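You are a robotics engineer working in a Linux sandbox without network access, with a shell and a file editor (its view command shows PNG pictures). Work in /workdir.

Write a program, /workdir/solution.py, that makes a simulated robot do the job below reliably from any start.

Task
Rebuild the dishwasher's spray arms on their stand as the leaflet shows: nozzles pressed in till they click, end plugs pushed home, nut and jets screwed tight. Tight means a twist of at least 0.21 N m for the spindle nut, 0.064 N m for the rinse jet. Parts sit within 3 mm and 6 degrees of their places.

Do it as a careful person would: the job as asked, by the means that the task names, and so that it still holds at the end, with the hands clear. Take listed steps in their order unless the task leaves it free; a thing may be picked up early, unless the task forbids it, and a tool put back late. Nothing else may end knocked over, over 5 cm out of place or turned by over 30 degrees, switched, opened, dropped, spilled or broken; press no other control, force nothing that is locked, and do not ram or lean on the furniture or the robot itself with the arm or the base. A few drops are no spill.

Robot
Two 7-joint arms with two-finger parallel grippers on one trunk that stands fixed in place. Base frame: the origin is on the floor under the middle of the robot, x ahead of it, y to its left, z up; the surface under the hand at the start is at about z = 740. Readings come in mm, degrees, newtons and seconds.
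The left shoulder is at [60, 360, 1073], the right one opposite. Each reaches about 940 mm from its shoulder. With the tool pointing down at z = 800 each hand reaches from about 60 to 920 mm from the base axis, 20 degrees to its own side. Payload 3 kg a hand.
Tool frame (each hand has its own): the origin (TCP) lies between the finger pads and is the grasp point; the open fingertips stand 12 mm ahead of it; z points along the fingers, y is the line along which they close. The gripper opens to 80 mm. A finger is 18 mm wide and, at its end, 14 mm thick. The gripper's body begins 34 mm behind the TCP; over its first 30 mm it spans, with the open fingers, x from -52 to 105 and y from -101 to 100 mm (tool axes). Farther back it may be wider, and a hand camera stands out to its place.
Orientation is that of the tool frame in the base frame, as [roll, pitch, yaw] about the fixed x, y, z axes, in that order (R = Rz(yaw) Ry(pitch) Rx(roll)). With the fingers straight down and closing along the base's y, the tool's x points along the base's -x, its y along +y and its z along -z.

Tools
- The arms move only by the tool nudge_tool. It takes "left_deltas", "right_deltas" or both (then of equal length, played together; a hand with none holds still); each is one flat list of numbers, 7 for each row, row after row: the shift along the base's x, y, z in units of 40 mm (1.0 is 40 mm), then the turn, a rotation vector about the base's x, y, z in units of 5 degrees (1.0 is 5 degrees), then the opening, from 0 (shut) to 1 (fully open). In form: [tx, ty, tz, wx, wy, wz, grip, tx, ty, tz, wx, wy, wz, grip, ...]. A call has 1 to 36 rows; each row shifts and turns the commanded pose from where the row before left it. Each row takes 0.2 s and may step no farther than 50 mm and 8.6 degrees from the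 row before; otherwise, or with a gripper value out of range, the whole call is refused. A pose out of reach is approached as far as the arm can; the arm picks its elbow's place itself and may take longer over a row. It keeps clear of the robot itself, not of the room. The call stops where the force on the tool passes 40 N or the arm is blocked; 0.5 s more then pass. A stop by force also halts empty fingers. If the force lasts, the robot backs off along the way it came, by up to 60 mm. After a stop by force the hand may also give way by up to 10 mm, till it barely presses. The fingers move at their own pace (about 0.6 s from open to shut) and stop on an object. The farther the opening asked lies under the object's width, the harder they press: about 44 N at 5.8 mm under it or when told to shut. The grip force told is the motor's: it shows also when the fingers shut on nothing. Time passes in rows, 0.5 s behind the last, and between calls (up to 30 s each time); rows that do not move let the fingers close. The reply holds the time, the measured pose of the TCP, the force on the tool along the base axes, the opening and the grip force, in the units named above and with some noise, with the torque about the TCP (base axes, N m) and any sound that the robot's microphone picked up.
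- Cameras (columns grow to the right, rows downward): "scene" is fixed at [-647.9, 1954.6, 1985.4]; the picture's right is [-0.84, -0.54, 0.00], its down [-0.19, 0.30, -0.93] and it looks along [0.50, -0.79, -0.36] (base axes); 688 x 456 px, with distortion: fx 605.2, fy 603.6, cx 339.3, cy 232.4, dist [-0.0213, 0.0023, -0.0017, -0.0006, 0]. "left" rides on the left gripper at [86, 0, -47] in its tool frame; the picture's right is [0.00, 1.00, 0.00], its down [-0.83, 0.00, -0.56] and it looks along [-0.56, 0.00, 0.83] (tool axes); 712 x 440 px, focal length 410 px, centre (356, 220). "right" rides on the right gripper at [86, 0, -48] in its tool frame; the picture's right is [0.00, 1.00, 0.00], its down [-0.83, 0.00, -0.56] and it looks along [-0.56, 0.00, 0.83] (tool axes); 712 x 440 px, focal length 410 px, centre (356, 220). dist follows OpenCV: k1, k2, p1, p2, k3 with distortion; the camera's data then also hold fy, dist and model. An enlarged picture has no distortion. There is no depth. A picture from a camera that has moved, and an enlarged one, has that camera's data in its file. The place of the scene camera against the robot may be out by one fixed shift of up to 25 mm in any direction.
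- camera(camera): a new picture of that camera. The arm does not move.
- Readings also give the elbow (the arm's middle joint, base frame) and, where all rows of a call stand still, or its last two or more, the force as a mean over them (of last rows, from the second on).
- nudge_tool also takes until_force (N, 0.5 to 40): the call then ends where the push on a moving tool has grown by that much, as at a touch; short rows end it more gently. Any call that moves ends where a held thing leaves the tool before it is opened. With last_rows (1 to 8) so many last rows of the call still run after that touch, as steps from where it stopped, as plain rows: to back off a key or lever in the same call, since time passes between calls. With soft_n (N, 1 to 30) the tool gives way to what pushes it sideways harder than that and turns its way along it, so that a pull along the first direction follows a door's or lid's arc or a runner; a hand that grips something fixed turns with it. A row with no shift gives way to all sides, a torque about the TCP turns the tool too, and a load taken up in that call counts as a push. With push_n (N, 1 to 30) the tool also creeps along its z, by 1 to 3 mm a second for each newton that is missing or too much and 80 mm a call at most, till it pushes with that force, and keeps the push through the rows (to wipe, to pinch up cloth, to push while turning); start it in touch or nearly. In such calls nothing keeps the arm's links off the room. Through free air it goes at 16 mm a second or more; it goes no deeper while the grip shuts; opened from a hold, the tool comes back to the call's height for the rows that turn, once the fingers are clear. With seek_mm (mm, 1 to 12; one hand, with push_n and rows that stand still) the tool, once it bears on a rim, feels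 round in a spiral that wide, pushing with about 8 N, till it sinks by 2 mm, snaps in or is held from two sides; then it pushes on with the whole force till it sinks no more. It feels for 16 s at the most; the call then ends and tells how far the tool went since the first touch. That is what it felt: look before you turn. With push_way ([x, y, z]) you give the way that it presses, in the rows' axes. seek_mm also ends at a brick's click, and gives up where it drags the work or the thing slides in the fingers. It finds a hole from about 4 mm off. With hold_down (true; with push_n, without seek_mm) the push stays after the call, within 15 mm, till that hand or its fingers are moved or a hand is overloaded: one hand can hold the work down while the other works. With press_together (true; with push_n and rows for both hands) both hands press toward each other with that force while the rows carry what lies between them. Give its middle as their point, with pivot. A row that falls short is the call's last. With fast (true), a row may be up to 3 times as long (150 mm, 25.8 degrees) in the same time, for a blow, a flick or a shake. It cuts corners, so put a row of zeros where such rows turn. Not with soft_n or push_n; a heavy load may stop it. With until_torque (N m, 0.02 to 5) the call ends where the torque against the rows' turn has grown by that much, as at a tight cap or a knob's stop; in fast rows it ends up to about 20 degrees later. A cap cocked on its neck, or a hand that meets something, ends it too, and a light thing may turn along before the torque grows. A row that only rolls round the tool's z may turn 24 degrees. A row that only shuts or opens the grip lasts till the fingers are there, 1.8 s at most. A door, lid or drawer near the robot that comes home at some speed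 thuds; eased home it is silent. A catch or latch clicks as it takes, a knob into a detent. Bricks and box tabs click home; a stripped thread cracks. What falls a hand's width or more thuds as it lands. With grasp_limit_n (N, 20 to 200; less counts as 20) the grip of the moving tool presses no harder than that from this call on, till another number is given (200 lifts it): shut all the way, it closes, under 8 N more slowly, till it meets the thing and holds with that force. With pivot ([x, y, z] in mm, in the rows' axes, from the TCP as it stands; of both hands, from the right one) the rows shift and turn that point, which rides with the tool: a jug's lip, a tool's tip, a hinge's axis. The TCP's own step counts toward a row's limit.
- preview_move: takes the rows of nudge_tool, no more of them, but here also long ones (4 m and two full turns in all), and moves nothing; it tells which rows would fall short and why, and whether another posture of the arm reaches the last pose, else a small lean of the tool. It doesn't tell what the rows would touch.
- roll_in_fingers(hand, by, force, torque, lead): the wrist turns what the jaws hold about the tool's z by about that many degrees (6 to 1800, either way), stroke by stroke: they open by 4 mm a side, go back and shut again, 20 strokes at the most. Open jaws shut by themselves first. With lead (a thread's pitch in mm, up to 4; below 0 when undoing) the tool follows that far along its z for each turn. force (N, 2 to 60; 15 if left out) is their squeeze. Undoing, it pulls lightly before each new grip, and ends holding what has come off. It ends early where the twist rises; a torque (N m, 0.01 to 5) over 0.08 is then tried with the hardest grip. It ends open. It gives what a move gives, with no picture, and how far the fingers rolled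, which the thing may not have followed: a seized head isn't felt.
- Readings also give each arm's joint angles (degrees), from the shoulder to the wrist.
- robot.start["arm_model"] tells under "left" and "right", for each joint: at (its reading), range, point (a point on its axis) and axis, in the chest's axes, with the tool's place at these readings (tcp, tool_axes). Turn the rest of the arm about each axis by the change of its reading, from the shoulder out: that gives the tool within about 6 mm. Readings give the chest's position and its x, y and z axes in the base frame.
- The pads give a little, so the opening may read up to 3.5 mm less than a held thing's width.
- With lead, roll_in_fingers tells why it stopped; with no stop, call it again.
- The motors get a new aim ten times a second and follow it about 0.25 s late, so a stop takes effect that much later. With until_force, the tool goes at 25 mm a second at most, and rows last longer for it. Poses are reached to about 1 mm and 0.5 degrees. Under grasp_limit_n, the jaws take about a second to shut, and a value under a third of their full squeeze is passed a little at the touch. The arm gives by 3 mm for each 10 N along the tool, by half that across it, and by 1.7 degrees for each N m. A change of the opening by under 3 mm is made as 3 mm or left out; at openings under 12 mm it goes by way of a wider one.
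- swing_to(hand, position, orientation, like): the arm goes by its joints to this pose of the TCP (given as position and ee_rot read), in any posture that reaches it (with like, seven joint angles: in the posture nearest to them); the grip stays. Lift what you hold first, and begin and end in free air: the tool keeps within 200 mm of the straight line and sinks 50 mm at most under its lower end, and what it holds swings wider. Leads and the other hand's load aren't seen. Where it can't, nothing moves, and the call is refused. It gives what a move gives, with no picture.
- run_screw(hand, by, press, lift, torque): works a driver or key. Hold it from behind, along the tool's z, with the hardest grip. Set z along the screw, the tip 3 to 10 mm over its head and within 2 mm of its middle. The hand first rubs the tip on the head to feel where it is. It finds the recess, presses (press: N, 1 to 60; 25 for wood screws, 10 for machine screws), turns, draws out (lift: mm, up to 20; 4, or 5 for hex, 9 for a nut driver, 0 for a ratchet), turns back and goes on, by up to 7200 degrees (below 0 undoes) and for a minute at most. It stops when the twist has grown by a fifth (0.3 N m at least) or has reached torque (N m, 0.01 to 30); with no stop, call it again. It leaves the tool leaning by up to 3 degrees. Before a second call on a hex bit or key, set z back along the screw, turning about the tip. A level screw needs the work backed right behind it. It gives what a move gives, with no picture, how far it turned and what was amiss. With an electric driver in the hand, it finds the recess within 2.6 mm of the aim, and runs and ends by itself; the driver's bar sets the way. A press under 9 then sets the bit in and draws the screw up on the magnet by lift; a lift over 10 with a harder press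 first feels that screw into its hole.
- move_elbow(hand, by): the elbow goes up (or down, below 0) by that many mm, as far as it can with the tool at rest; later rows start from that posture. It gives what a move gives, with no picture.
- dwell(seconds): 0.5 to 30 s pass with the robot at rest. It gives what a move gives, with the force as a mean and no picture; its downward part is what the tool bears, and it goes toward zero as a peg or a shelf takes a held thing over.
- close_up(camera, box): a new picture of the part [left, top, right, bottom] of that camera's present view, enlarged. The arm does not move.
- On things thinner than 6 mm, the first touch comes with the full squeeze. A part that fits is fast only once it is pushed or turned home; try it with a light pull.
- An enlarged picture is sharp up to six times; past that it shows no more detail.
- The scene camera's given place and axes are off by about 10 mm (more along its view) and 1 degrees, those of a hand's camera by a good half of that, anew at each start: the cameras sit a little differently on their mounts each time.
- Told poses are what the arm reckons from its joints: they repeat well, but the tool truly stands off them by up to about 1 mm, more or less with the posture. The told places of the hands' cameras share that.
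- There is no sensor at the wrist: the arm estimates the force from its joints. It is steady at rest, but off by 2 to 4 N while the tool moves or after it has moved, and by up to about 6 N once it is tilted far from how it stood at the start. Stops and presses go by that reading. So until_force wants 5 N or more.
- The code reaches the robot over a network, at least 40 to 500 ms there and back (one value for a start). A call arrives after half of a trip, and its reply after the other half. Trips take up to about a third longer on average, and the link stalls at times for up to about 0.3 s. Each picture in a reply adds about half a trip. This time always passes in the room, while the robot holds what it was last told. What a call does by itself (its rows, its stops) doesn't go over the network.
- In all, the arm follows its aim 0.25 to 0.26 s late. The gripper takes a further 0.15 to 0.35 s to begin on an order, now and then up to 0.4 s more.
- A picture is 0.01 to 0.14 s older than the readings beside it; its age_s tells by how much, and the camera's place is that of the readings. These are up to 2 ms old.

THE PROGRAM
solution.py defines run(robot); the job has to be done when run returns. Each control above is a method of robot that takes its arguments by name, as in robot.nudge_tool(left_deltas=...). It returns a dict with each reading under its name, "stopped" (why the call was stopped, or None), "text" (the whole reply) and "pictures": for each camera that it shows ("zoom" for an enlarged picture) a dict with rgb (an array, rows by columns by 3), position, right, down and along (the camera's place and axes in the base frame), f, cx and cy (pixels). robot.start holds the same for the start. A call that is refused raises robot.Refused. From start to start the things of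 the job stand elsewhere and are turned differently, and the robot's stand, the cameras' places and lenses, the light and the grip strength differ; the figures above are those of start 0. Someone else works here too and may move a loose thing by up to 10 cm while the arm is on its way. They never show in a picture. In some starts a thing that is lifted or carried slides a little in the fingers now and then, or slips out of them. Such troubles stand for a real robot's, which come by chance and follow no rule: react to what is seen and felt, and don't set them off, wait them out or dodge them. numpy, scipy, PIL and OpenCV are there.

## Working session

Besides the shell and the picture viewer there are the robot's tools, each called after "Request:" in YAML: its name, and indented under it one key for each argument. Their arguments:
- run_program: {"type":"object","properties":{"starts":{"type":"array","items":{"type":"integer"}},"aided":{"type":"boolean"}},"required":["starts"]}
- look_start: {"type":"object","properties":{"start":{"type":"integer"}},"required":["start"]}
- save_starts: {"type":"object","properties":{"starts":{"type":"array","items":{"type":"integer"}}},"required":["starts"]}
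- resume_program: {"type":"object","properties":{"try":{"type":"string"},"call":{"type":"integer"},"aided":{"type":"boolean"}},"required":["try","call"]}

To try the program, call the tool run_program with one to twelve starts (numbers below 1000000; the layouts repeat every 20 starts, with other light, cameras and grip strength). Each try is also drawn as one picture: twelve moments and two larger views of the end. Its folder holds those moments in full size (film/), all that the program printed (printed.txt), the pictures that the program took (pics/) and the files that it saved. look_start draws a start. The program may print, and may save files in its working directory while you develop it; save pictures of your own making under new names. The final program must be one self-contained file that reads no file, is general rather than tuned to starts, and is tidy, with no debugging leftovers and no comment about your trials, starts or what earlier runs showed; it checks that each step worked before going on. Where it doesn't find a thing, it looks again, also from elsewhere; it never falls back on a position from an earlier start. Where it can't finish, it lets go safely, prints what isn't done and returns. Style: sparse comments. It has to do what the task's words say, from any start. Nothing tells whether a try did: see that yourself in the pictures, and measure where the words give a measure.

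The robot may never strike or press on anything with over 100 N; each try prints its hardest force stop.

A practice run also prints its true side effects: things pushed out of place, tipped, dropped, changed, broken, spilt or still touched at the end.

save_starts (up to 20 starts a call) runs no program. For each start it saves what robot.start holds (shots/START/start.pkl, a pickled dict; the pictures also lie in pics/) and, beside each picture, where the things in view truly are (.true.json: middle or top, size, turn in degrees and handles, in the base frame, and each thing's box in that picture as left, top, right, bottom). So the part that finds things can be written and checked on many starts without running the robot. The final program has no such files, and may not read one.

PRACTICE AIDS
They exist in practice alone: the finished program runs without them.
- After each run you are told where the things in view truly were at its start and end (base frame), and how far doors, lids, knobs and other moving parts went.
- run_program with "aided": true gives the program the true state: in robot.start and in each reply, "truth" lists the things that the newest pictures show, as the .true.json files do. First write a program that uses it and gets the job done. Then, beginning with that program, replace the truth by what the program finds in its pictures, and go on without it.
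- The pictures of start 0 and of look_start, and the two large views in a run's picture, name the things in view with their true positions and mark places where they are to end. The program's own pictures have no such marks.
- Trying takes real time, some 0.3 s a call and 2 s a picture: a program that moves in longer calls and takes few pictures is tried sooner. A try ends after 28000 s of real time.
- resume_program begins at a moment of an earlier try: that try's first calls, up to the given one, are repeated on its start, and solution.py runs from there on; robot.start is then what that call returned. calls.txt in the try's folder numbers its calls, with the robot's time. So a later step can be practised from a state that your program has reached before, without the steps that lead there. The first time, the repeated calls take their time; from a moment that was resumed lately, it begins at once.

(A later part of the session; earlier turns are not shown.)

```bash
cd /workdir; cat src/a_geom.py src/b_parts.py
```

```text
"""Rebuilds the dishwasher's spray arms on their stand with two arms and their hand cameras."""
import itertools
import re

import cv2
import numpy as np
from scipy.optimize import least_squares
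from scipy.spatial.transform import Rotation

EX, EY, EZ = np.eye(3)
DOWN = np.diag([-1.0, 1.0, -1.0])


# ---------------------------------------------------------------- geometry

def vec(*v):
    return np.array(v, float)


def norm(v):
    return float(np.linalg.norm(v))


def unit(v):
    v = np.asarray(v, float)
    return v / np.maximum(np.linalg.norm(v, axis=-1, keepdims=True), 1e-9)


def turn(w):
    return Rotation.from_rotvec(np.asarray(w, float), degrees=True).as_matrix()


def turn_of(R):
    return Rotation.from_matrix(R).as_rotvec(degrees=True)


def rx(a):
    return turn(EX * a)


def ry(a):
    return turn(EY * a)


def rz(a):
    return turn(EZ * a)


def wrap(a, period=360.0):
    return (a + period / 2) % period - period / 2


def heading(v):
    return float(np.degrees(np.arctan2(v[1], v[0])))


def angle(a, b):
    return float(np.degrees(np.arccos(np.clip(unit(a) @ unit(b), -1, 1))))


def swing(a, b):
    """The smallest rotation that takes direction a to b."""
    axis = np.cross(a, b)
    if norm(axis) < 1e-9:
        axis = np.cross(a, EX if abs(unit(a)[0]) < 0.9 else EY)
    return turn(unit(axis) * angle(a, b))


class Pose:
    def __init__(self, p=(0, 0, 0), R=None):
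        self.p = np.array(p, float)
        self.R = np.eye(3) if R is None else np.array(R, float)

    def __matmul__(self, other):
        return Pose(self(other.p), self.R @ other.R)

    def __call__(self, points):
        return np.asarray(points, float) @ self.R.T + self.p

    def inv(self):
        return Pose(-self.R.T @ self.p, self.R.T)

    def shifted(self, d):
        return Pose(self.p + d, self.R)

    def nudged(self, x):
        return Pose(self.p + x[:3], turn(x[3:]) @ self.R)

    def turned(self, R, about):
        return Pose(about + R @ (self.p - about), R @ self.R)

    def spun(self, yaw, own_point):
        return self.turned(rz(yaw), self(own_point))

    def toward(self, other, share):
        return self.nudged(share * self.gap(other))

    def gap(self, other):
        return np.r_[other.p - self.p, turn_of(other.R @ self.R.T)]

    @property
    def yaw(self):
        return heading(self.R[:, 0])


class Shape:
    """A rigid body as convex solids (they hide things) and the edges that a picture shows."""

    def __init__(self):
        self.solids, self.lines, self.rings, self.cones = [], [], [], []
        self.hulls = []

    def _solid(self, normals, offsets, hull):
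        self.solids.append((np.array(normals, float), np.array(offsets, float)))
        self.hulls.append(np.array(hull, float))
        self.cloud = np.vstack(self.hulls)
        self.middle = (self.cloud.min(0) + self.cloud.max(0)) / 2
        self.radius = np.linalg.norm(self.cloud - self.middle, axis=1).max()

    def line(self, a, b, n1=EZ, n2=EZ, fillet=0.0):
        self.lines.append((vec(*a), vec(*b), vec(*n1), vec(*n2), fillet))
        return self

    def loop(self, points):
        for a, b in zip(points, points[1:] + points[:1]):
            self.line(a, b)
        return self

    def ring(self, radius, z, at=(0, 0)):
        self.rings.append((vec(*at, z), radius))
        return self

    def box(self, size, z, at=(0, 0), fillet=0.0, edges='tsb'):
        """A block standing on height z; edges picks its top, side and bottom edges."""
        half = vec(*size) / 2
        mid = vec(*at, z + half[2])
        normals = np.r_[np.eye(3), -np.eye(3)]
        core, hull = half - fillet, []
        for k, i, j in ((0, 1, 2), (1, 0, 2), (2, 0, 1)):
            for si, sj in itertools.product((-1, 1), repeat=2):
                n1, n2, along = si * np.eye(3)[i], sj * np.eye(3)[j], np.eye(3)[k]
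                c = mid + n1 * core[i] + n2 * core[j]
                hull += list(c + (n1 + n2) * fillet + np.outer(np.linspace(-1, 1, 2 + int(half[k] / 4)), along * half))
                if ('s' if k == 2 else 't' if sj > 0 else 'b') in edges:
                    self.line(c - along * core, c + along * core, n1, n2, fillet)
        self._solid(normals, np.r_[half, half] + normals @ mid - 0.35 * fillet, hull)
        return self

    def lathe(self, profile, faint=()):
        """A convex round body from (radius, z) pairs, bottom to top; faint rims are not looked for."""
        a = np.arange(24) * np.pi / 12
        around = np.c_[np.cos(a), np.sin(a), 0 * a]
        normals, offsets = [-EZ, EZ], [-profile[0][1], profile[-1][1]]
        for (r0, z0), (r1, z1) in zip(profile, profile[1:]):
            n = unit(around * (z1 - z0) + EZ * (r0 - r1))
            normals += list(n)
            offsets += list(np.sum(n * (around * r0 * 0.985 + EZ * z0), 1))
            self.cones.append((r0, z0, r1, z1))
        self._solid(normals, offsets, np.vstack([around[::2] * r + EZ * z for r, z in profile]))
        for k, (r, z) in enumerate(profile):
            if k not in faint:
                self.ring(r, z)
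        return self

    def hexagon(self, flats, z0, z1):
        sides = np.array([rz(60 * k) @ EX for k in range(6)])
        tips = [rz(30) @ n * flats / np.sqrt(3) for n in sides]
        self._solid(np.r_[sides, [-EZ, EZ]], [flats / 2] * 6 + [-z0, z1],
                    [t + EZ * z for t in tips for z in (z0, z1)])
        for z in (z0, z1):
            self.loop([t + EZ * z for t in tips])
        for t in tips:
            self.line(t + EZ * z0, t + EZ * z1)
        return self

    def heights(self, pose, xy):
        """The top of the placed shape over each (x, y); minus infinity beside it."""
        top = np.full(len(xy), -np.inf)
        for normals, offsets in self.solids:
            n = normals @ pose.R.T
            rise = np.where(np.abs(n[:, 2]) < 1e-6, 1e-6, n[:, 2])
            z = (offsets + n @ pose.p - xy @ n[:, :2].T) / rise
            upper, lower = z[:, rise > 0].min(1), z[:, rise < 0].max(1)
            top = np.where(upper > lower, np.maximum(top, upper), top)
        return top

    def depth(self, points):
        """How far the deepest of the points lies inside."""
        return max((offsets - points @ normals.T).min(1).max() for normals, offsets in self.solids)

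    def hides(self, eye, points, margin=0.08):
        hidden = np.zeros(len(points), bool)
        for normals, offsets in self.solids:
            out = normals @ eye - offsets + margin
            rate = (points - eye) @ normals.T
            t = -out / np.where(np.abs(rate) < 1e-9, 1e-9, rate)
            enter = np.where(rate < 0, t, 0).max(1)
            leave = np.where(rate >= 0, t, 1).min(1)
            hidden |= np.maximum(enter, 0) < np.minimum(leave, 1)
        return hidden

    def edges(self, eye, step, wanted=None):
        """Points and tangents of the edges that can be seen from eye, in the shape's frame."""
        points, tangents = [], []

        def straight(a, b):
            n = max(1, int(min(norm(b - a) / step, 400)))
            points.append(a + np.outer((np.arange(n) + 1) / (n + 1), b - a))
            tangents.append(np.tile(unit(b - a), (n, 1)))

        for a, b, n1, n2, fillet in self.lines:
            out = n1 * 0
            if fillet:
                f1, f2 = n1 @ (eye - a), n2 @ (eye - a)
                out = fillet * unit(n1 + n2 if f1 * f2 > 0 else n1 * abs(f2) + n2 * abs(f1))
            straight(a + out, b + out)
        for centre, r in self.rings:
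            n = int(np.clip(6.28 * r / step, 10, 90))
            a = np.arange(n) * 2 * np.pi / n
            points.append(centre + r * np.c_[np.cos(a), np.sin(a), 0 * a])
            tangents.append(np.c_[-np.sin(a), np.cos(a), 0 * a])
        for r0, z0, r1, z1 in self.cones:
            c = (r0 + (r1 - r0) * (eye[2] - z0) / (z1 - z0)) / max(norm(eye[:2]), 1e-6)
            if abs(c) < 0.95 and z1 - z0 > 0.8 * step:
                for side in (-1, 1):
                    a = np.arctan2(eye[1], eye[0]) + side * np.arccos(c)
                    way = vec(np.cos(a), np.sin(a), 0)
                    straight(way * r0 + EZ * z0, way * r1 + EZ * z1)
        points, tangents = np.vstack(points), np.vstack(tangents)
        seen = wanted(points) if wanted else np.ones(len(points), bool)
        seen[seen] = ~self.hides(eye, points[seen])
        return points[seen], tangents[seen]


class Group:
    """A shape with others fixed on it, to be looked for as one."""

    def __init__(self, body, riders):
        self.members = [(body, Pose())] + riders
        self.cloud, self.middle, self.radius = body.cloud, body.middle, body.radius

    def edges(self, eye, step, wanted):
        points, tangents = [], []
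        for shape, pose in self.members:
            p, t = shape.edges(pose.inv()(eye), step, lambda q: wanted(pose(q)))
            points.append(pose(p))
            tangents.append(t @ pose.R.T)
        points, tangents = np.vstack(points), np.vstack(tangents)
        seen = ~np.any([shape.hides(pose.inv()(eye), pose.inv()(points)) for shape, pose in self.members], 0)
        return points[seen], tangents[seen]
# ---------------------------------------------------------------- the things (mm)

TABLE = 740.0
BOARD_TOP = 20.0
PLATE_TOP = 10.0
BOSS_TOP = 30.0
WASH_TOP = 52.0
SPINDLE_TOP = 107.0
WASH_HOLES = {'blue': (-82, -48, 48, 82), 'red': (-116, 116)}
WASH_END = 145.0
RINSE_HOLES = (-92, 92)
MOUNT = Pose((85.8, 0, -47.5), ry(-34.23) @ rz(90))


def rectangle(x, y, z):
    return [(x / 2, y / 2, z), (-x / 2, y / 2, z), (-x / 2, -y / 2, z), (x / 2, -y / 2, z)]


def stand_shape():
    s = Shape().box((260, 110, PLATE_TOP), 0, fillet=1.5, edges='t')
    s.lathe([(19.75, PLATE_TOP), (19.75, BOSS_TOP - 1), (19.2, BOSS_TOP - 0.4)], faint=[2])
    s.lathe([(4.9, BOSS_TOP), (4.9, SPINDLE_TOP - 0.9), (4.2, SPINDLE_TOP - 0.2)], faint=[0, 1])
    for x in (-100, 100):
        s.box((9.8, 51.8, 23.5), PLATE_TOP, (x, 0), 0.6, 's')
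        for k in (-1, 1):
            s.box((9.8, 4.6, 11.5), 33.5, (x, k * 23.6), 0.6, 't')
            s.line((x + k * 4.3, -17, 32.9), (x + k * 4.3, 17, 32.9), k * EX, EZ, 0.6)
    return s


def wash_shape():
    s = Shape().box((2 * WASH_END, 36, 18), 0).box((36, 36, 10), 18, edges='ts').loop(rectangle(20.6, 20.6, 28))
    for x in WASH_HOLES['blue'] + WASH_HOLES['red']:
        s.ring(4.5, 18, (x, 0))
    for x in (-WASH_END, WASH_END):
        s.loop([(x, 15, 15), (x, -15, 15), (x, -15, 3), (x, 15, 3)])
    return s


def rinse_shape():
    s = Shape().box((220, 18, 12), 0).box((31.8, 31.8, 16), 0).ring(5.7, 16)
    for x in RINSE_HOLES:
        s.ring(4, 12, (x, 0))
    return s


def coupling_shape():
    s = Shape().box((19.7, 19.7, 10), 0, fillet=1, edges='sb').box((32, 32, 10), 10, fillet=1, edges='tb')
    return s.box((19.7, 19.7, 10), 20, fillet=1, edges='ts').ring(5.6, 0).ring(5.6, 30)


def leaflet_shape():
    """A tent card; its printed face looks along -x."""
    s = Shape()
    face = [vec(-96.5, -210, 0), vec(-96.5, 210, 0), vec(0, 210, 265), vec(0, -210, 265)]
    slopes = unit([(-265, 0, 96.5), (265, 0, 96.5)])
    rim = [a + (b - a) * t for a, b in zip(face, face[1:] + face[:1]) for t in np.linspace(0, 1, 20)]
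    s._solid(np.r_[slopes, [EY, -EY, -EZ]], [slopes[0, 2] * 265] * 2 + [210, 210, 0], rim)
    return s.loop(face).line(face[0], face[1]).line(face[0], face[1])


def finger_shape(width):
    s = Shape()
    for k in (-1, 1):
        y = k * width / 2
        s.box((17.5, 14, 17.5), -5.5, (0, y + k * 7), edges='')
        s.box((20, 17, 28.5), -34, (0, y + k * 16.5), edges='')
        s.line((8.75, y + k * 9, -3), (8.75, y + k * 9, 8))
        s.line((8.75, y + k * 13.8, -2), (8.75, y + k * 13.8, 8))
        s.line((8.75, y + k * 1.5, -5.5), (8.75, y + k * 7, -5.5))
        s.line((5.25, y + k * 1.5, 8.5), (5.25, y + k * 11, 8.5), EX, EZ, 3.5)
    return s


def skin(size, at, step):
    """Points on a block's faces."""
    points = np.stack(np.meshgrid(*[np.linspace(-s / 2, s / 2, 2 + int(s / step)) for s in size]), -1).reshape(-1, 3)
    return points[(np.abs(points) > vec(*size) / 2 - 0.01).any(1)] + at


def finger_points(width):
    rim = [(0, 12), (3, 12), (5.5, 12), (7.9, 11), (9, 8.5), (9, 5), (9, 1), (9, -5), (9.5, -12), (10, -20), (10.5, -28)]
    return np.array([(i * x, j * (width / 2 + y), z) for x, z in rim for i in (-1, 1) for j in (-1, 1)
                     for y in np.linspace(0, min(26, 18.5 - 0.375 * z), 5)])


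def hand_points():
    wrist = [rz(a) @ vec(r, 0, z) for a in range(0, 360, 12) for r, z in
             ((48, -104), (60, -115), (70, -125), (70, -145), (70, -170), (70, -210), (70, -290))]
    return np.vstack([skin((37, 202, 26), (0, 0, -47), 7), skin((50, 204, 36), (0, 0, -86), 13),
                      skin((22, 32, 36), (-41, 0, -63), 7), skin((20, 26, 36), (86, 0, -65), 7),
                      skin((12, 26, 24), (102, 0, -69), 7), skin((30, 12, 22), (64, 0, -80), 7),
                      skin((26, 12, 14), (36, 0, -85), 7), wrist])


STAND, BOARD, LEAFLET, HAND = stand_shape(), Shape().box((310, 220, 20), 0), leaflet_shape(), hand_points()
LEAFLET_FOOT = Shape().box((40, 420, 0.1), 0, (-76.5, 0), edges='').line((-96.5, -210, 0), (-96.5, 210, 0))
WASH_ARM, RINSE_ARM, COUPLING = wash_shape(), rinse_shape(), coupling_shape()
BUSH = Shape().lathe([(16, 0), (16, 3.9)]).lathe([(9.6, 3.9), (9.6, 16.5), (8.1, 18)]).ring(5.5, 0).ring(5.5, 18)
RING = Shape().lathe([(14, 0.2), (14, 7.6)]).ring(5.6, 0).ring(5.6, 7.8)
NUT = Shape().lathe([(11, 0), (11, 4)], faint=[1]).lathe([(15.7, 4), (15.7, 15.7)]).ring(5.3, 0).ring(5.3, 15.7)
NOZZLE = Shape().lathe([(2.8, -7), (4.2, -5.5), (4.2, 0)], faint=[1, 2]).lathe([(8.5, 0), (8.5, 11.1), (6, 14)]).ring(2.2, 14.2)
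JET = Shape().lathe([(2.8, -6), (3.7, -5), (3.7, 0)], faint=[1, 2]).hexagon(14.7, 0, 11).lathe([(5, 11), (3, 16)])
PLUG = Shape().box((18, 36, 14), 0, fillet=1.6).box((11.4, 29.4, 17.2), 12.8, fillet=1.2, edges='ts')

# The pitch of each thread, the twist that it is tightened with, and the least that will do.
THREADS = {NUT: (1.5, 0.27, 0.225), JET: (1.0, 0.11, 0.08)}

# Colours as log red/green, log blue/green and log brightness: their means, then their spreads.
WOOD = vec(0.275, -0.495, 4.85)
COLOURS = {name: (vec(*c[:3]), vec(*c[3:])) for name, c in dict(
    board=(0.0, -0.11, 5.0, 0.08, 0.1, 0.6), slate=(-0.08, -0.02, 4.4, 0.08, 0.09, 0.7),
    steel=(0.08, -0.14, 4.8, 0.13, 0.16, 0.9), white=(0.05, -0.15, 5.35, 0.12, 0.16, 0.45),
    paper=(0.08, -0.2, 5.1, 0.12, 0.14, 0.5), black=(0.05, -0.11, 3.9, 0.14, 0.16, 0.55),
    yellow=(0.3, -1.2, 4.5, 0.16, 0.35, 0.7), brass=(0.3, -1.05, 4.1, 0.15, 0.25, 0.55),
    green=(-0.54, -0.5, 4.1, 0.28, 0.25, 0.9), blue=(-0.4, 0.45, 4.4, 0.28, 0.28, 0.9),
    red=(1.1, -0.22, 4.2, 0.42, 0.25, 0.9)).items()}


class Grip:
    """Where the pads may take a part: the closing axis, the width, and the patch (middle, half sizes) between them."""

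    def __init__(self, axis, width, middle, half, cost=0.0):
        self.frame = Pose(middle, {'x': rz(90), 'y': np.eye(3), 'z': rx(90)}[axis] if isinstance(axis, str) else axis)
        self.width, self.half, self.cost = width, half, cost


def rough_grips(shape, slants, tilt=90):
    """Grips over the corners or ends of a lying part: good enough to get it out of a tight place."""
    grips = []
    for slant in slants:
        axes = ry(90 - tilt) @ rx(slant)
        across = (shape.cloud - shape.middle) @ axes[:, 1]
        grips.append(Grip(axes, round(np.ptp(across)), shape.middle + axes[:, 1] * (across.min() + across.max()) / 2, (2.5, 2.5), 3.0))
    return grips


class Kind:
    """A sort of thing. It looks alike in `order` turns about its z, and rests as in `rests` (the usual ways first)."""

    def __init__(self, name, shape, colour, order, rests=(np.eye(3),), grips=(), stem=0.0, lays=()):
        self.name, self.shape, self.colour, self.order, self.grips, self.stem = name, shape, colour, order, grips, stem
        self.rests = [self.resting(R) for R in rests]
        self.lays = [(self.resting(a), self.resting(b)) for a, b in [(rests[0], rests[0]), *lays]]
        if stem:
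            self.rests.insert(0, Pose())
        self.turns = [rz(360 * k / order) for k in range(order)]
        body = max(shape.hulls, key=lambda h: np.ptp(h, axis=0).prod())
        self.core = np.vstack([body.mean(0) + s * (body - body.mean(0)) for s in (0.5, 0.75)])

    def resting(self, R):
        return Pose((0, 0, -(self.shape.cloud @ R[2]).min()), R)

    def rockings(self, pose, reach=20):
        """The pose, and the other ways of resting that differ from it by a tilt within that reach."""
        ups = [max((rest.R[2] @ spin for spin in self.turns), key=lambda up: up @ pose.R[2]) for rest in self.rests]
        tilted = [self.resting(pose.R @ swing(up, pose.R[2])) for up in ups if 9 < angle(up, pose.R[2]) < reach]
        return [pose] + [t.shifted(pose.p - self.resting(pose.R).p) for t in tilted]


UPRIGHT, ON_SIDE, UPSIDE_DOWN = np.eye(3), ry(90), rx(180)
NOZZLE_GRIPS = [Grip('y', 17, (0, 0, 5.5), (0, 5.5)), Grip('z', 21.2, (0, 0, 3.6), (2.5, 2.5)), *rough_grips(NOZZLE, (22.5, 45, 67.5))]
KINDS = dict(
    stand=Kind('stand', STAND, 'slate', 2),
    board=Kind('board', BOARD, 'board', 2),
    leaflet=Kind('leaflet', LEAFLET, 'paper', 1),
    bush=Kind('bearing bush', BUSH, 'white', 24, [UPRIGHT, ry(117), UPSIDE_DOWN],
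              [Grip('y', 19.2, (0, 0, 10.2), (0, 6.3)), Grip('y', 32, (0, 0, 2), (0, 2))], lays=[(ry(117), ry(117))]),
    wash=Kind('wash arm', WASH_ARM, 'steel', 2, [UPRIGHT, rx(90)],
              [Grip('y', 36, (x, 0, 9), (9, 8), 4.0 * (x > 50)) for x in (0, 33, 70)] + [Grip('z', 18, (30, 0, 9), (9, 16))]),
    blue=Kind('blue nozzle', NOZZLE, 'blue', 24, [ON_SIDE, UPSIDE_DOWN, ry(53)], NOZZLE_GRIPS, stem=7),
    red=Kind('red nozzle', NOZZLE, 'red', 24, [ON_SIDE, UPSIDE_DOWN, ry(53)], NOZZLE_GRIPS, stem=7),
    plug=Kind('end plug', PLUG, 'green', 2, [UPRIGHT, ON_SIDE, ry(103), rx(90)],
              [Grip('y', 36, (0, 0, 7), (7.5, 5.5)), Grip('x', 18, (0, 0, 7), (16, 5.5)), *rough_grips(PLUG, (-45, 45, 90), 96.5)],
              lays=[(ry(60), ON_SIDE)]),
    coupling=Kind('square coupling', COUPLING, 'black', 4, [UPRIGHT, ON_SIDE, ry(59)],
                  [Grip('y', 19.7, (0, 0, 25), (9, 4.5)), Grip('y', 32, (0, 0, 15), (15, 4.5)),
                   *rough_grips(COUPLING, (90,)), *rough_grips(COUPLING, (90,), 59)]),
    rinse=Kind('rinse arm', RINSE_ARM, 'steel', 2, [UPRIGHT, rx(90), UPSIDE_DOWN],
               [Grip('y', 31.8, (0, 0, 8), (14, 7.5)), Grip('z', 16, (0, 0, 8), (14, 14))]),
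    ring=Kind('thrust ring', RING, 'yellow', 24, [UPRIGHT, ON_SIDE], [Grip('y', 28, (0, 0, 4), (0, 3.8))]),
    nut=Kind('spindle nut', NUT, 'steel', 24, [UPRIGHT, ON_SIDE, UPSIDE_DOWN],
             [Grip('y', 31.4, (0, 0, 10), (0, 5.7)), *rough_grips(NUT, (90,))], lays=[(ON_SIDE, ON_SIDE)]),
    jet=Kind('rinse jet', JET, 'brass', 6, [ON_SIDE, ry(54)],
             [Grip('x', 14.7, (0, 0, 5.5), (4, 5.5)), Grip('y', 17, (0, 0, 5.5), (0, 5.5)), *rough_grips(JET, (45, 90))], stem=6))
```

```bash
cd /workdir; cat src/c_fit.py src/d_arm.py
```

```text
# ---------------------------------------------------------------- pictures

def edge_field(tone):
    """Edge directions as doubled angles, so that both polarities count alike."""
    smooth = cv2.GaussianBlur(tone, (0, 0), 0.7)
    gx, gy = (cv2.Sobel(smooth, cv2.CV_32F, *d, scale=1 / 8) for d in ((1, 0), (0, 1)))
    xx, yy, xy = (gx * gx).mean(2), (gy * gy).mean(2), (gx * gy).mean(2)
    return np.dstack([xx - yy, 2 * xy]) / (xx + yy + 0.015 ** 2)[..., None]


def hues(rgb):
    r, g, b = cv2.split(np.log(rgb.astype(np.float32) + 8))
    return np.dstack([r - g, b - g, (r + g + b) / 3])


def colour_cast(rgb):
    """How far a camera's colours are off, judged by the bench's wood."""
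    off = hues(rgb[::4, ::4]).reshape(-1, 3) - WOOD
    wood = (np.abs(off) < vec(0.13, 0.15, 0.45)).all(1)
    return np.median(off[wood], 0) * vec(1, 1, 0) if wood.mean() > 0.1 else np.zeros(3)


class Sight:
    """A camera at a pose, with the things that may stand in its way."""

    def __init__(self, camera, blockers, f=410.0, centre=(356, 220), size=(712, 440)):
        self.camera, self.blockers, self.f = camera, list(blockers), f
        self.centre, self.size = vec(*centre) - 0.5, vec(*size)

    def project(self, points):
        q = (np.asarray(points) - self.camera.p) @ self.camera.R
        return self.centre + self.f * q[..., :2] / np.maximum(q[..., 2:], 1.0)

    def inside(self, uv, border=3):
        return np.all((uv >= border) & (uv < self.size - border), -1)

    def scale(self, point):
        """Pixels for each mm at that point."""
        return self.f / max((point - self.camera.p) @ self.camera.R[:, 2], 1.0)

    def scale_of(self, shape, pose):
        cloud = pose(shape.cloud)
        inside = self.inside(self.project(cloud))
        return self.scale((cloud[inside] if inside.any() else cloud).mean(0))

    def shows(self, points, blockers=()):
        seen = self.inside(self.project(points))
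        for shape, pose in self.blockers + list(blockers):
            back, sight = pose.inv(), points - self.camera.p
            to = pose(shape.middle) - self.camera.p
            share = np.clip(sight @ to / np.sum(sight ** 2, 1), 0, 1)
            near = seen & (np.linalg.norm(share[:, None] * sight - to, axis=1) < shape.radius)
            if near.any():
                seen[near] = ~shape.hides(back(self.camera.p), back(points[near]))
        return seen


class View(Sight):
    """A picture from a hand's camera."""

    def __init__(self, picture, tool, mount, blockers=(), cast=None):
        self.rgb, self.tool = np.asarray(picture['rgb'], np.uint8), tool
        super().__init__(tool @ mount, blockers, picture['f'], (picture['cx'], picture['cy']), self.rgb.shape[1::-1])
        self.cast = colour_cast(self.rgb) if cast is None else cast
        self.tone = cv2.GaussianBlur(np.log(self.rgb.astype(np.float32) + 25), (0, 0), 0.9)
        self._slopes, self._likeness = None, {}

    def read(self, image, uv):
        uv = np.asarray(uv, np.float32)
        flat = uv.reshape(-1, 2)
        padded = np.zeros((-(-max(len(flat), 1) // 512) * 512, 2), np.float32)
        padded[:len(flat)] = flat
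        got = cv2.remap(image, padded.reshape(-1, 512, 2), None, cv2.INTER_LINEAR, borderMode=cv2.BORDER_REPLICATE)
        return got.reshape(len(padded), -1)[:len(flat)].reshape(uv.shape[:-1] + image.shape[2:])

    def slopes(self, blur):
        if self._slopes is None:
            self._slopes = edge_field(self.tone)
        return cv2.GaussianBlur(self._slopes, (0, 0), blur) * np.float32(np.hypot(1, blur / 2))

    def likeness(self, colour):
        """How well each pixel has that colour, from 0 to 1."""
        if colour not in self._likeness:
            mean, spread = COLOURS[colour]
            off = (hues(cv2.GaussianBlur(self.rgb, (0, 0), 0.8)) - self.cast - mean) / spread
            self._likeness[colour] = (1 / (1 + (np.sum(off ** 2, 2) / 2) ** 2)).astype(np.float32)
        return self._likeness[colour]

    def outline(self, shape, pose, blockers=(), spacing=6.0):
        """The shape's visible edge points and tangents, in its own frame."""
        return shape.edges(pose.inv()(self.camera.p), spacing / self.scale_of(shape, pose), lambda p: self.shows(pose(p), blockers))

    def normals(self, points, tangents):
        uv = self.project(points)
        along = unit(self.project(points + 0.1 * tangents) - uv)
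        return uv, along[..., ::-1] * vec(-1, 1)

    def nearest_edges(self, uv, normal, reach):
        """For each point the offset along its normal to the likeliest edge, and that edge's strength."""
        span = int(np.ceil(2.2 * reach)) + 2
        steps = np.arange(-span, span + 1)
        line = uv[:, None] + steps[:, None] * normal[:, None]
        side = normal[:, None, ::-1] * vec(1, -1)
        profile = sum(self.read(self.tone, line + k * side) for k in (-2, 0, 2)) / 3
        slope = np.sqrt(np.mean((profile[:, 2:] - profile[:, :-2]) ** 2, 2)) / 2
        left, mid, right = slope[:, :-2], slope[:, 1:-1], slope[:, 2:]
        steps = steps[2:-2]
        strength = mid / (mid + 0.015) * ((mid >= left) & (mid > right) & (mid > 0.005))
        best = np.argmax(strength * np.exp(-0.5 * (steps / reach) ** 2), 1)
        left, mid, right, strength = (a[np.arange(len(uv)), best] for a in (left, mid, right, strength))
        return steps[best] + 0.5 * (right - left) / np.maximum(2 * mid - left - right, 1e-6) * (strength > 0), strength


class Match:
    """Edge points of a shape, paired with the picture's edges."""

    def __init__(self, view, shape, pose, reach, blockers=()):
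        self.view, self.reach = view, reach
        self.points, self.tangents = view.outline(shape, pose, blockers)
        uv, self.normal = view.normals(pose(self.points), self.tangents @ pose.R.T)
        self.offset, self.strength = view.nearest_edges(uv, self.normal, reach)
        self.uv = uv + self.offset[:, None] * self.normal
        self.weight = np.sqrt(self.strength)

    def misses(self, pose):
        return np.sum((self.view.project(pose(self.points)) - self.uv) * self.normal, 1)

    def agreement(self, tolerance):
        return self.strength * np.exp(-0.5 * (self.offset / tolerance) ** 2)


def slide(views, shape, pose, offsets, yaws=(0,), grain=1.0, blockers=()):
    """Scores the shape's edges at every shift and yaw; gives an array, yaws by shifts."""
    score, count = np.zeros((len(yaws), len(offsets))), np.zeros((len(yaws), 1))
    for view in views:
        scale = view.scale_of(shape, pose)
        field = view.slopes(max(0.7, 0.6 * grain * scale))
        for k, yaw in enumerate(yaws):
            turned = Pose(pose.p, rz(yaw) @ pose.R)
            points, tangents = view.outline(shape, turned, blockers, max(5.0, 1.5 * grain * scale))
            points, tangents = (a[::1 + len(a) // 160] for a in (points, tangents))
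            if len(points):
                _, n = view.normals(turned(points), tangents @ turned.R.T)
                doubled = np.c_[n[:, 0] ** 2 - n[:, 1] ** 2, 2 * n[:, 0] * n[:, 1]]
                uv = view.project(turned(points) + offsets[:, None])
                score[k] += np.sum(np.sum(view.read(field, uv) * doubled, 2) * view.inside(uv), 1)
                count[k] += len(points)
    return score / np.maximum(count, 8)


def grid(spans, step, axes=np.eye(3)):
    ticks = [np.arange(-round(s / step), round(s / step) + 1) * step for s in spans]
    return np.stack(np.meshgrid(*ticks), -1).reshape(-1, 3) @ axes.T


def fit(views, shape, pose, slack, reach=1.0, blockers=(), axes=np.eye(3)):
    """Draws a pose onto the pictures' edges. slack is its leeway in mm and degrees along axes.

    Gives the pose and a quality from 0 to 1."""
    basis = np.kron(np.eye(2), axes) * np.asarray(slack, float)
    x = np.zeros(6)
    for share in (1.0, 0.7, 0.45, 0.3, 0.2, 0.15):
        now = pose.nudged(basis @ x)
        matches = [Match(v, shape, now, max(1.3, reach * share * v.scale_of(shape, now)), blockers) for v in views]
        if sum(len(m.points) for m in matches) < 8:
            return pose, 0.0
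        weight = np.concatenate([m.weight / m.reach for m in matches])

        def misses(y):
            return np.concatenate([m.misses(pose.nudged(basis @ y)) for m in matches])

        reaches = np.concatenate([np.full(len(m.points), m.reach) for m in matches])
        for _ in range(3):
            r = misses(x)
            J = np.column_stack([(misses(x + 0.01 * e) - r) / 0.01 if s else 0 * r for e, s in zip(np.eye(6), slack)])
            w = (weight / (1 + (r / reaches) ** 2)) ** 2 / 4
            x = x - np.linalg.solve(J.T @ (J * w[:, None]) + np.eye(6), J.T @ (w * r) + x)
    pose = pose.nudged(basis @ x)
    return pose, quality(views, shape, pose, blockers)


def quality(views, shape, pose, blockers=()):
    """The share of the shape's edges that the pictures show. Pictures from several places get more leeway."""
    leeway = 0.25 if all(norm(v.tool.p - views[0].tool.p) < 5 for v in views) else 1.5
    matches = [Match(v, shape, pose, max(1.0, leeway * v.scale_of(shape, pose)), blockers) for v in views]
    scores = np.concatenate([m.agreement(m.reach) for m in matches])
    across = np.concatenate([np.abs(m.tangents[:, 0]) < 0.9 for m in matches])
    share = scores.sum() / max(len(scores), 20)
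    # A long thing's long edges alone don't tell whether it has moved along them.
    return float(min(share, 0.15 + scores[across].mean()) if shape.radius > 50 and across.sum() > 8 else share)


def home_in(views, shape, pose, spans, grain, yaw_span=0.0, blockers=(), axes=np.eye(3), down_to=0.8):
    """Searches the shifts (and yaws) round a pose, from coarse to fine."""
    spans = np.asarray(spans, float)
    while True:
        step = np.degrees(grain / shape.radius)
        yaws = np.arange(-round(yaw_span / step), round(yaw_span / step) + 1) * step
        offsets = grid(spans, grain, axes)
        score = slide(views, shape, pose, offsets, yaws, grain, blockers)
        k, j = np.unravel_index(score.argmax(), score.shape)
        pose = Pose(pose.p + offsets[j], rz(yaws[k]) @ pose.R)
        if grain <= down_to:
            return pose
        spans, yaw_span, grain = np.minimum(spans, 1.5 * grain), min(yaw_span, step), grain / 2


def tint(views, kind, pose, blockers=()):
    """How well the placed thing shows its colour, from 0 to 1."""
    points, values = pose(kind.core), []
    for view in views:
        values += list(view.read(view.likeness(kind.colour), view.project(points[view.shows(points, blockers)])))
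    return float(np.sum(values) / max(len(values), 8))


def standing_out(tone, radius):
    """How far each pixel differs from the ground round it, from 0 to 1."""
    ground = cv2.medianBlur(((tone[1::3, 1::3] - 3.2) * 100).astype(np.uint8), 2 * radius + 1)
    off = np.mean((tone - cv2.resize(ground.astype(np.float32) / 100 + 3.205, tone.shape[1::-1])) ** 2, 2)
    return off / (off + 0.07 ** 2)


class Overhead:
    """Pictures laid on a level plane, where a thing's outline from above can be searched for everywhere."""

    def __init__(self, views, kind, z, step, region, blockers):
        self.step = step
        xs, ys = (np.arange(low, high, step) for low, high in zip(*region))
        self.points = points = np.dstack([*np.meshgrid(xs, ys), np.full((len(ys), len(xs)), z)])
        total, weights = 0.0, 1e-3
        for view in views:
            uv, coarse = view.project(points), points[1::3, 1::3]
            seen = view.shows(coarse.reshape(-1, 3), blockers).reshape(coarse.shape[:2]).astype(np.float32)
            seen = cv2.resize(cv2.erode(seen, np.ones((3, 3))), (len(xs), len(ys)))
            weight = (seen * unit(view.camera.p - points)[..., 2] ** 10).astype(np.float32)[..., None]
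            tone = view.read(cv2.GaussianBlur(view.tone, (0, 0), 0.3 * step), uv)
            edges, colour = edge_field(tone), view.read(view.likeness(kind.colour), uv)
            edges -= 0.8 * cv2.GaussianBlur(edges, (0, 0), 3)
            if kind.shape.radius < 50:
                colour *= standing_out(tone, int(17 / step))
            elif kind.grips:
                colour *= 0.25 * standing_out(tone, int(40 / step))
            total, weights = total + weight * np.dstack([edges, colour]), weights + weight
        self.fields = total / weights

    def score(self, shape, R):
        half = int((shape.radius + norm(shape.middle)) / self.step) + 5
        size, pose = 2 * half + 1, Pose(R=R)
        points, tangents = shape.edges(R.T @ EZ * 1e4, self.step)
        points, (tx, ty, _) = pose(points), (tangents @ R.T).T
        cells = tuple(np.round(points[:, 1::-1] / self.step).astype(int).T + half)
        stamps = np.zeros((3, size, size), np.float32)
        np.add.at(stamps[0], cells, (ty * ty - tx * tx) / len(points))
        np.add.at(stamps[1], cells, -2 * tx * ty / len(points))
        for hull in shape.hulls:
            cv2.fillConvexPoly(stamps[2], cv2.convexHull(np.round(pose(hull)[:, :2] / self.step + half).astype(np.int32)), 1)
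        around = cv2.dilate(stamps[2], np.ones((9, 9))) - cv2.dilate(stamps[2], np.ones((3, 3)))
        stamps[2] = 0.6 * stamps[2] / stamps[2].sum() - 0.4 * around / around.sum()
        return sum(cv2.filter2D(field, -1, cv2.GaussianBlur(stamp, (0, 0), 0.6), borderType=cv2.BORDER_CONSTANT)
                   for field, stamp in zip(cv2.split(self.fields), stamps))


def guesses(views, kind, rest, floor, region, count, blockers=(), free=None):
    """The likeliest places of a thing that rests that way on that height; free tells where it may lie."""
    shape = LEAFLET_FOOT if kind.shape is LEAFLET else kind.shape
    step = float(np.clip(shape.radius / 50, 1.5, 3.5))
    widest = max((rest(h) for h in shape.hulls), key=lambda h: np.ptp(h[:, :2], axis=0).prod())
    top = widest[:, 2].max() - (0 if abs(rest.R[2, 2]) > 0.99 else 0.35 * np.ptp(widest[:, 2]))
    if free:
        xy = np.moveaxis(np.mgrid[tuple(slice(low, high, 10) for low, high in zip(*region))], 0, -1)
        xy = xy[free(xy, floor)]
        if not len(xy):
            return []
        region = xy.min(0) - 15, xy.max(0) + 15
    plane = Overhead(views, kind, floor + top, step, region, blockers)
    if free:
        plane.fields[~free(plane.points, floor)] = 0
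    period = 360 / kind.order if abs(rest.R[2, 2]) > 0.99 else 360
    yaws = np.linspace(0, period, int(np.ceil(np.radians(period) * shape.radius / (3 * step))), endpoint=False)
    if shape is LEAFLET_FOOT:
        yaws = yaws[np.abs(wrap(yaws)) < 50]
    best, best_yaw = np.full(plane.points.shape[:2], -9.0), np.zeros(plane.points.shape[:2])
    for yaw in yaws:
        score = plane.score(shape, rz(yaw) @ rest.R)
        best_yaw[score > best] = yaw
        best = np.maximum(best, score)
    found = []
    while len(found) < count and best.max() > 0.1:
        j, i = np.unravel_index(best.argmax(), best.shape)
        found.append(Pose((*plane.points[j, i, :2], floor), rz(best_yaw[j, i])) @ rest)
        cv2.circle(best, (int(i), int(j)), int(min(0.7 * shape.radius, 0.5 * np.ptp(shape.cloud, axis=0)[:2].min()) / step), -9, -1)
    return found


def find_mount(views, poses):
    """Where the camera sits on the hand, from the stand's pose in each view and from the open fingers.

    Gives the mount, the stand's pose and by how many mm the views disagree."""
    stand = Pose((*poses[0].p[:2], TABLE), rz(poses[0].yaw))
    matches, fingers = [Match(v, STAND, p, 1.5) for v, p in zip(views, poses)], []
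    # Unknown are the mount, the stand, the fingers, and how far the arm stands off its told pose in each view.
    leeway = np.r_[8, 8, 8, 0.4, 0.4, 0.4, 99, 99, 0.5, 0.1, 0.1, 99, 0.6, 0.6, 0.6, [0.6, 0.6, 0.6, 0.1, 0.1, 0.1] * len(views)]
    x = np.zeros(len(leeway))

    def misses(y):
        for view in views:
            view.camera = view.tool @ MOUNT.nudged(y[:6])
        pixels = np.concatenate([0.3 * m.weight * m.misses(stand.nudged(y[6:12] + off)) for m, off in zip(matches, y[15:].reshape(-1, 6))] +
                                [0.3 * m.weight * m.misses(m.view.tool @ Pose(y[12:15])) for m in fingers])
        return np.r_[pixels / (1 + (pixels / 0.4) ** 2) ** 0.25, y / leeway]

    for reach in (7, 3, 1.5, None):
        x = least_squares(misses, x, x_scale=np.minimum(leeway, 3), ftol=1e-4).x
        misses(x)
        if reach:
            fingers = [Match(v, v.blockers[0][0], v.tool @ Pose(x[12:15]), reach) for v in views]
    stand = stand.nudged(x[6:12])
    scatter = max(np.sqrt(np.average(m.misses(stand) ** 2, weights=m.weight + 1e-6)) / m.view.scale(stand.p) for m in matches)
    return MOUNT.nudged(x[:6]), stand, scatter
# ---------------------------------------------------------------- the arms

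SPAN = 790.0


class Trouble(Exception):
    """A step didn't go as planned."""


def stance(yaw, pitch=0.0):
    """Tool axes: fingers down, the camera behind; a positive pitch raises the camera."""
    return rz(yaw) @ ry(pitch) @ DOWN


def lean_and_yaw(R):
    lean = swing(-EZ, R[:, 2])
    return turn_of(lean), heading((lean.T @ R @ DOWN)[:, 0])


def straight(a, b, step, step_angle=7.5):
    gap = a.gap(b)
    n = max(1, int(np.ceil(max(norm(gap[:3]) / step, norm(gap[3:]) / step_angle))))
    return [a.toward(b, (k + 1) / n) for k in range(n)]


class Arm:
    def __init__(self, robot, side):
        self.robot, self.side, self.sign = robot, side, 1 if side == 'left' else -1
        model, chest = robot.start['arm_model'][side], vec(*robot.start['chest position'])
        self.rest, self.limits = vec(*model['at']), np.array(model['range'], float)
        self.pivots, self.axes = np.array(model['point']) + chest, unit(model['axis'])
        self.opening, self.mount, self.cast = 80.0, MOUNT, None
        self.load, self.came_from, self.clicked = None, None, False
        self.home = Pose((330, self.sign * 700, 1100), stance(self.sign * 30))
        self.note(robot.start)
        self.rest_pose = self.aim = self.pose
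        self.wrist = self.pose.inv()(self.pivots[5]) * EZ

    def note(self, reply):
        self.clicked |= bool(re.search(r'heard:.*(snap|click)', reply.get('text', '')))
        angles = reply[self.side + '_ee_rot']
        self.pose = Pose(reply[self.side + '_position'], Rotation.from_euler('xyz', angles, degrees=True).as_matrix())
        self.width = reply[self.side + '_width']
        self.force = vec(*reply[self.side + '_wrist_force'])
        self.joints = vec(*reply[self.side + '_joint angles'])
        return reply

    @property
    def parked(self):
        return norm(self.pose.p - self.home.p) < 10

    def bearing(self, p):
        return heading(p - self.pivots[0])

    def sideways(self, pose):
        """The yaw, from the arm's bearing, of a look along the pose's y axis."""
        return wrap(heading(pose.R[:, 1]) - self.bearing(pose.p), 180)

    def solve(self, poses):
        """Joint angles for the poses, and the room that is left to the limits (degrees; below 0: out of reach)."""
        goal_p, goal_R = np.array([t.p for t in poses]), np.array([t.R for t in poses])
        q = np.tile(self.rest, (len(poses), 1))
        swivel = np.array([self.bearing(p) for p in goal_p]) - self.bearing(self.rest_pose.p)
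        yaws = np.array([lean_and_yaw(R)[1] for R in goal_R]) - lean_and_yaw(self.rest_pose.R)[1]
        q[:, 0] += swivel * np.sign(self.axes[0, 2])
        q[:, 6] += (yaws - swivel) * np.sign(self.axes[6, 2])
        middle = self.limits[6].mean()
        for _ in range(30):
            R, p, axes, pivots = np.tile(np.eye(3), (len(q), 1, 1)), np.zeros((len(q), 3)), [], []
            for axis, pivot, dq in zip(self.axes, self.pivots, (q - self.rest).T):
                axes.append(R @ axis)
                pivots.append(R @ pivot + p)
                R = R @ turn(np.outer(dq, axis))
                p = pivots[-1] - R @ pivot
            p, R = R @ self.rest_pose.p + p, R @ self.rest_pose.R
            miss = np.c_[(goal_p - p) / 300, np.radians(turn_of(goal_R @ R.transpose(0, 2, 1)))]
            J = np.stack([np.c_[np.cross(a, p - c) / 300, a] for a, c in zip(axes, pivots)], 2)
            dq = np.degrees(np.einsum('nij,ni->nj', J, np.linalg.solve(
                J @ J.transpose(0, 2, 1) + 0.002 * np.eye(6), miss[..., None])[..., 0]))
            q += dq / np.maximum(1, np.abs(dq).max(1, keepdims=True) / 15)
        q[:, 6] = middle + wrap(q[:, 6] - middle)
        room = np.minimum(q - self.limits[:, 0], self.limits[:, 1] - q).min(1)
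        # Keep away from a stretched elbow, from a wrist that would flip, and from the other hand's resting place.
        room = np.min([room, q[:, 3] - 33, 84 - np.abs(q[:, 4]), q[:, 5] * np.cos(np.radians(q[:, 4])) + 1], 0)
        apart = np.linalg.norm(goal_p[:, :2] - self.home.p[:2] * (1, -1), axis=1) > 340
        return q, np.where(apart & (np.linalg.norm(miss, axis=1) < 0.004), room, -99)

    def drawn_in(self, pose):
        """A high pose, brought nearer to the shoulder if the arm would be stretched."""
        out = pose(self.wrist) - self.pivots[0]
        excess = norm(out[:2]) - np.sqrt(SPAN ** 2 - out[2] ** 2)
        return pose.shifted(-unit(out * (1, 1, 0)) * max(0, min(excess, 0.5 * (pose.p[2] - 900))))

    def glide(self, a, b, step=40.0):
        """Poses from a to b. The tool passes through upright, and turns the way round that the last joint allows."""
        (lean_a, yaw_a), (lean_b, yaw_b) = lean_and_yaw(a.R), lean_and_yaw(b.R)
        q = self.solve([a, b])[0]
        last = self.joints[6] if norm(a.gap(self.pose)[3:]) < 5 and norm(a.p[:2] - self.pose.p[:2]) < 60 else q[0, 6]
        needed = (q[1, 6] - last) * np.sign(self.axes[6, 2]) + self.bearing(b.p) - self.bearing(a.p)
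        spin = needed + wrap(yaw_b - yaw_a - needed)
        middle = (lean_a + lean_b) / 2 * (norm(lean_a - lean_b) < 25)
        tilt = 2 * max(norm(lean_a - middle), norm(lean_b - middle))
        n = 2 * int(np.ceil(max(norm(b.p - a.p) / step, (abs(spin) + 0.6 * tilt) / 7.5, np.hypot(spin, tilt) / 7, 1) / 2))
        return [Pose(a.p + t * (b.p - a.p), turn(middle + abs(2 * t - 1) * ((lean_a, lean_b)[int(t > 0.5)] - middle)) @ stance(yaw_a + t * spin))
                for t in (np.arange(n) + 1) / n]

    def rows(self, poses):
        gaps = [a.gap(b) for a, b in zip([self.aim] + poses, poses)]
        return [float(x) for g in gaps for x in (*g[:3] / 40, *g[3:] / 5, self.opening / 80)]

    def can(self, poses):
        reply = self.robot.preview_move(**{self.side + '_deltas': self.rows(poses)})
        return self.side + ' hand would fall short' not in reply

    def play(self, poses, **options):
        """Runs through the poses, one for each row. Gives the reason if it was stopped."""
        for k in range(0, len(poses), 36):
            part = poses[k:k + 36]
            stopped = self.note(self.robot.nudge_tool(**{self.side + '_deltas': self.rows(part)}, **options))['stopped']
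            if not stopped and k + 36 < len(poses) and norm(part[-1].gap(self.pose)) > 10:
                stopped = 'out of reach'
            self.aim = self.pose if stopped else part[-1]
            if stopped:
                return stopped

    def fly(self, poses, settle=2):
        """A move through free air; the aim is kept in step with where the tool gets to."""
        stopped = self.play(poses + poses[-1:] * settle)
        gap = self.aim.gap(self.pose)
        astray = max(norm(gap[:3]) / 2, norm(gap[3:]))
        self.aim = self.aim.toward(self.pose, 1.0 if astray > 1 else 0.4)
        if stopped or astray > 5:
            raise Trouble(f'the {self.side} arm did not get through ({stopped or "out of reach"})')

    def move(self, goal, step=30.0, within=np.inf):
        self.fly(straight(self.aim, goal, step))
        self.close_in(goal, within)

    def close_in(self, goal, within):
        for _ in range(3):
            gap = self.pose.gap(goal)
            if max(norm(gap[:3]), norm(gap[3:])) < within:
                break
            self.fly([self.aim.nudged(gap)])

    def press(self, shift, force, step):
        """Moves straight by that shift, or till a touch. Gives whether it touched."""
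        return bool(self.play(straight(self.aim, self.aim.shifted(shift), step), until_force=force))

    def feel(self, way):
        """Feels round for the hole that the held part has missed."""
        self.play([self.aim] * 4, push_n=9, push_way=[float(x) for x in way], seek_mm=3)
        self.aim = self.pose
        self.back_off(-1.5 * way)

    def ease(self):
        """Stops pushing."""
        self.play([self.pose] * 2)

    def back_off(self, shift):
        self.play(straight(self.aim, self.pose.shifted(shift), 8))
        self.aim = self.pose

    def twist(self, by, torque, lead):
        """Turns the part between the fingers on its thread. Gives the twist that was reached, if one ended it."""
        text = self.note(self.robot.roll_in_fingers(hand=self.side, by=by, force=15, torque=torque, lead=lead))['text']
        self.aim, self.opening = self.pose, self.width
        slipped = re.search(r'at about ([\d.]+) N m', text)
        return torque if 'rose to the torque' in text else float(slipped[1]) if slipped else 0.0

    @property
    def contorted(self):
        return np.abs(self.joints - self.solve([self.pose])[0][0])[:6].max() > 65 or self.joints[5] < 2

    def unwind(self):
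        """Swings a high arm into its usual posture. Straight moves from its rest may end with the elbow on the wrong side."""
        goal = Pose((620, self.sign * 280, 1060), stance(0))
        usual = self.solve([goal])[0][0]
        try:
            self.note(self.robot.swing_to(hand=self.side, position=goal.p.tolist(), orientation=[180, 0, 180], like=usual.tolist()))
        except self.robot.Refused:
            log('REFUSED swing')
            self.lift_elbow()
        self.aim = self.pose

    def lift_elbow(self):
        self.note(self.robot.move_elbow(hand=self.side, by=300))
        self.aim = self.pose

    def set_jaws(self, opening, **options):
        self.opening = float(np.clip(opening, 0, 80))
        self.play([self.aim] * 2, **options)

    def check_hold(self):
        if self.width < 6:
            raise Trouble(f'the {self.load[0].name} slipped out')

    def outline(self, load=None):
        """Points on the hand and on what it holds, in the tool's frame."""
        load = load or self.load
        return np.vstack([HAND[::3], finger_points(max(self.width, self.opening))] + ([load[1](load[0].shape.cloud)] if load else []))

    def blockers(self, tool):
        return [(finger_shape(self.width), tool)] + ([(self.load[0].shape, tool @ self.load[1])] if self.load else [])

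    def would_see(self, tool, points, bodies):
        """The share of the points that the camera would show with the tool in that pose."""
        return Sight(tool @ self.mount, self.blockers(tool)).shows(points, bodies).mean()

    def look(self, points=None):
        """A picture from the hand's camera; with points, an enlarged one of them."""
        camera, box = self.pose @ self.mount, None
        if points is not None:
            q = camera.inv()(points)
            uv = np.clip(vec(356, 220) + 410 * q[:, :2] / np.maximum(q[:, 2:], 10), 0, (712, 440))
            half = vec(356, 220) * np.clip(np.max((np.ptp(uv, axis=0) + 12) / (712, 440)), 1 / 6, 1)
            middle = np.clip((uv.min(0) + uv.max(0)) / 2, half, (712, 440) - half)
            box = [int(x) for x in (*middle - half, *middle + half)] if half[0] < 320 else None
        if box:
            picture = self.robot.close_up(camera=self.side, box=box)['pictures']['zoom']
        else:
            picture = self.robot.camera(camera=self.side)['pictures'][self.side]
        axes = Rotation.from_matrix(np.column_stack([picture[k] for k in ('right', 'down', 'along')])).as_matrix()
        tool = Pose(self.pose.p, axes @ MOUNT.R.T)
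        return View(picture, tool, self.mount, self.blockers(tool), self.cast)
```

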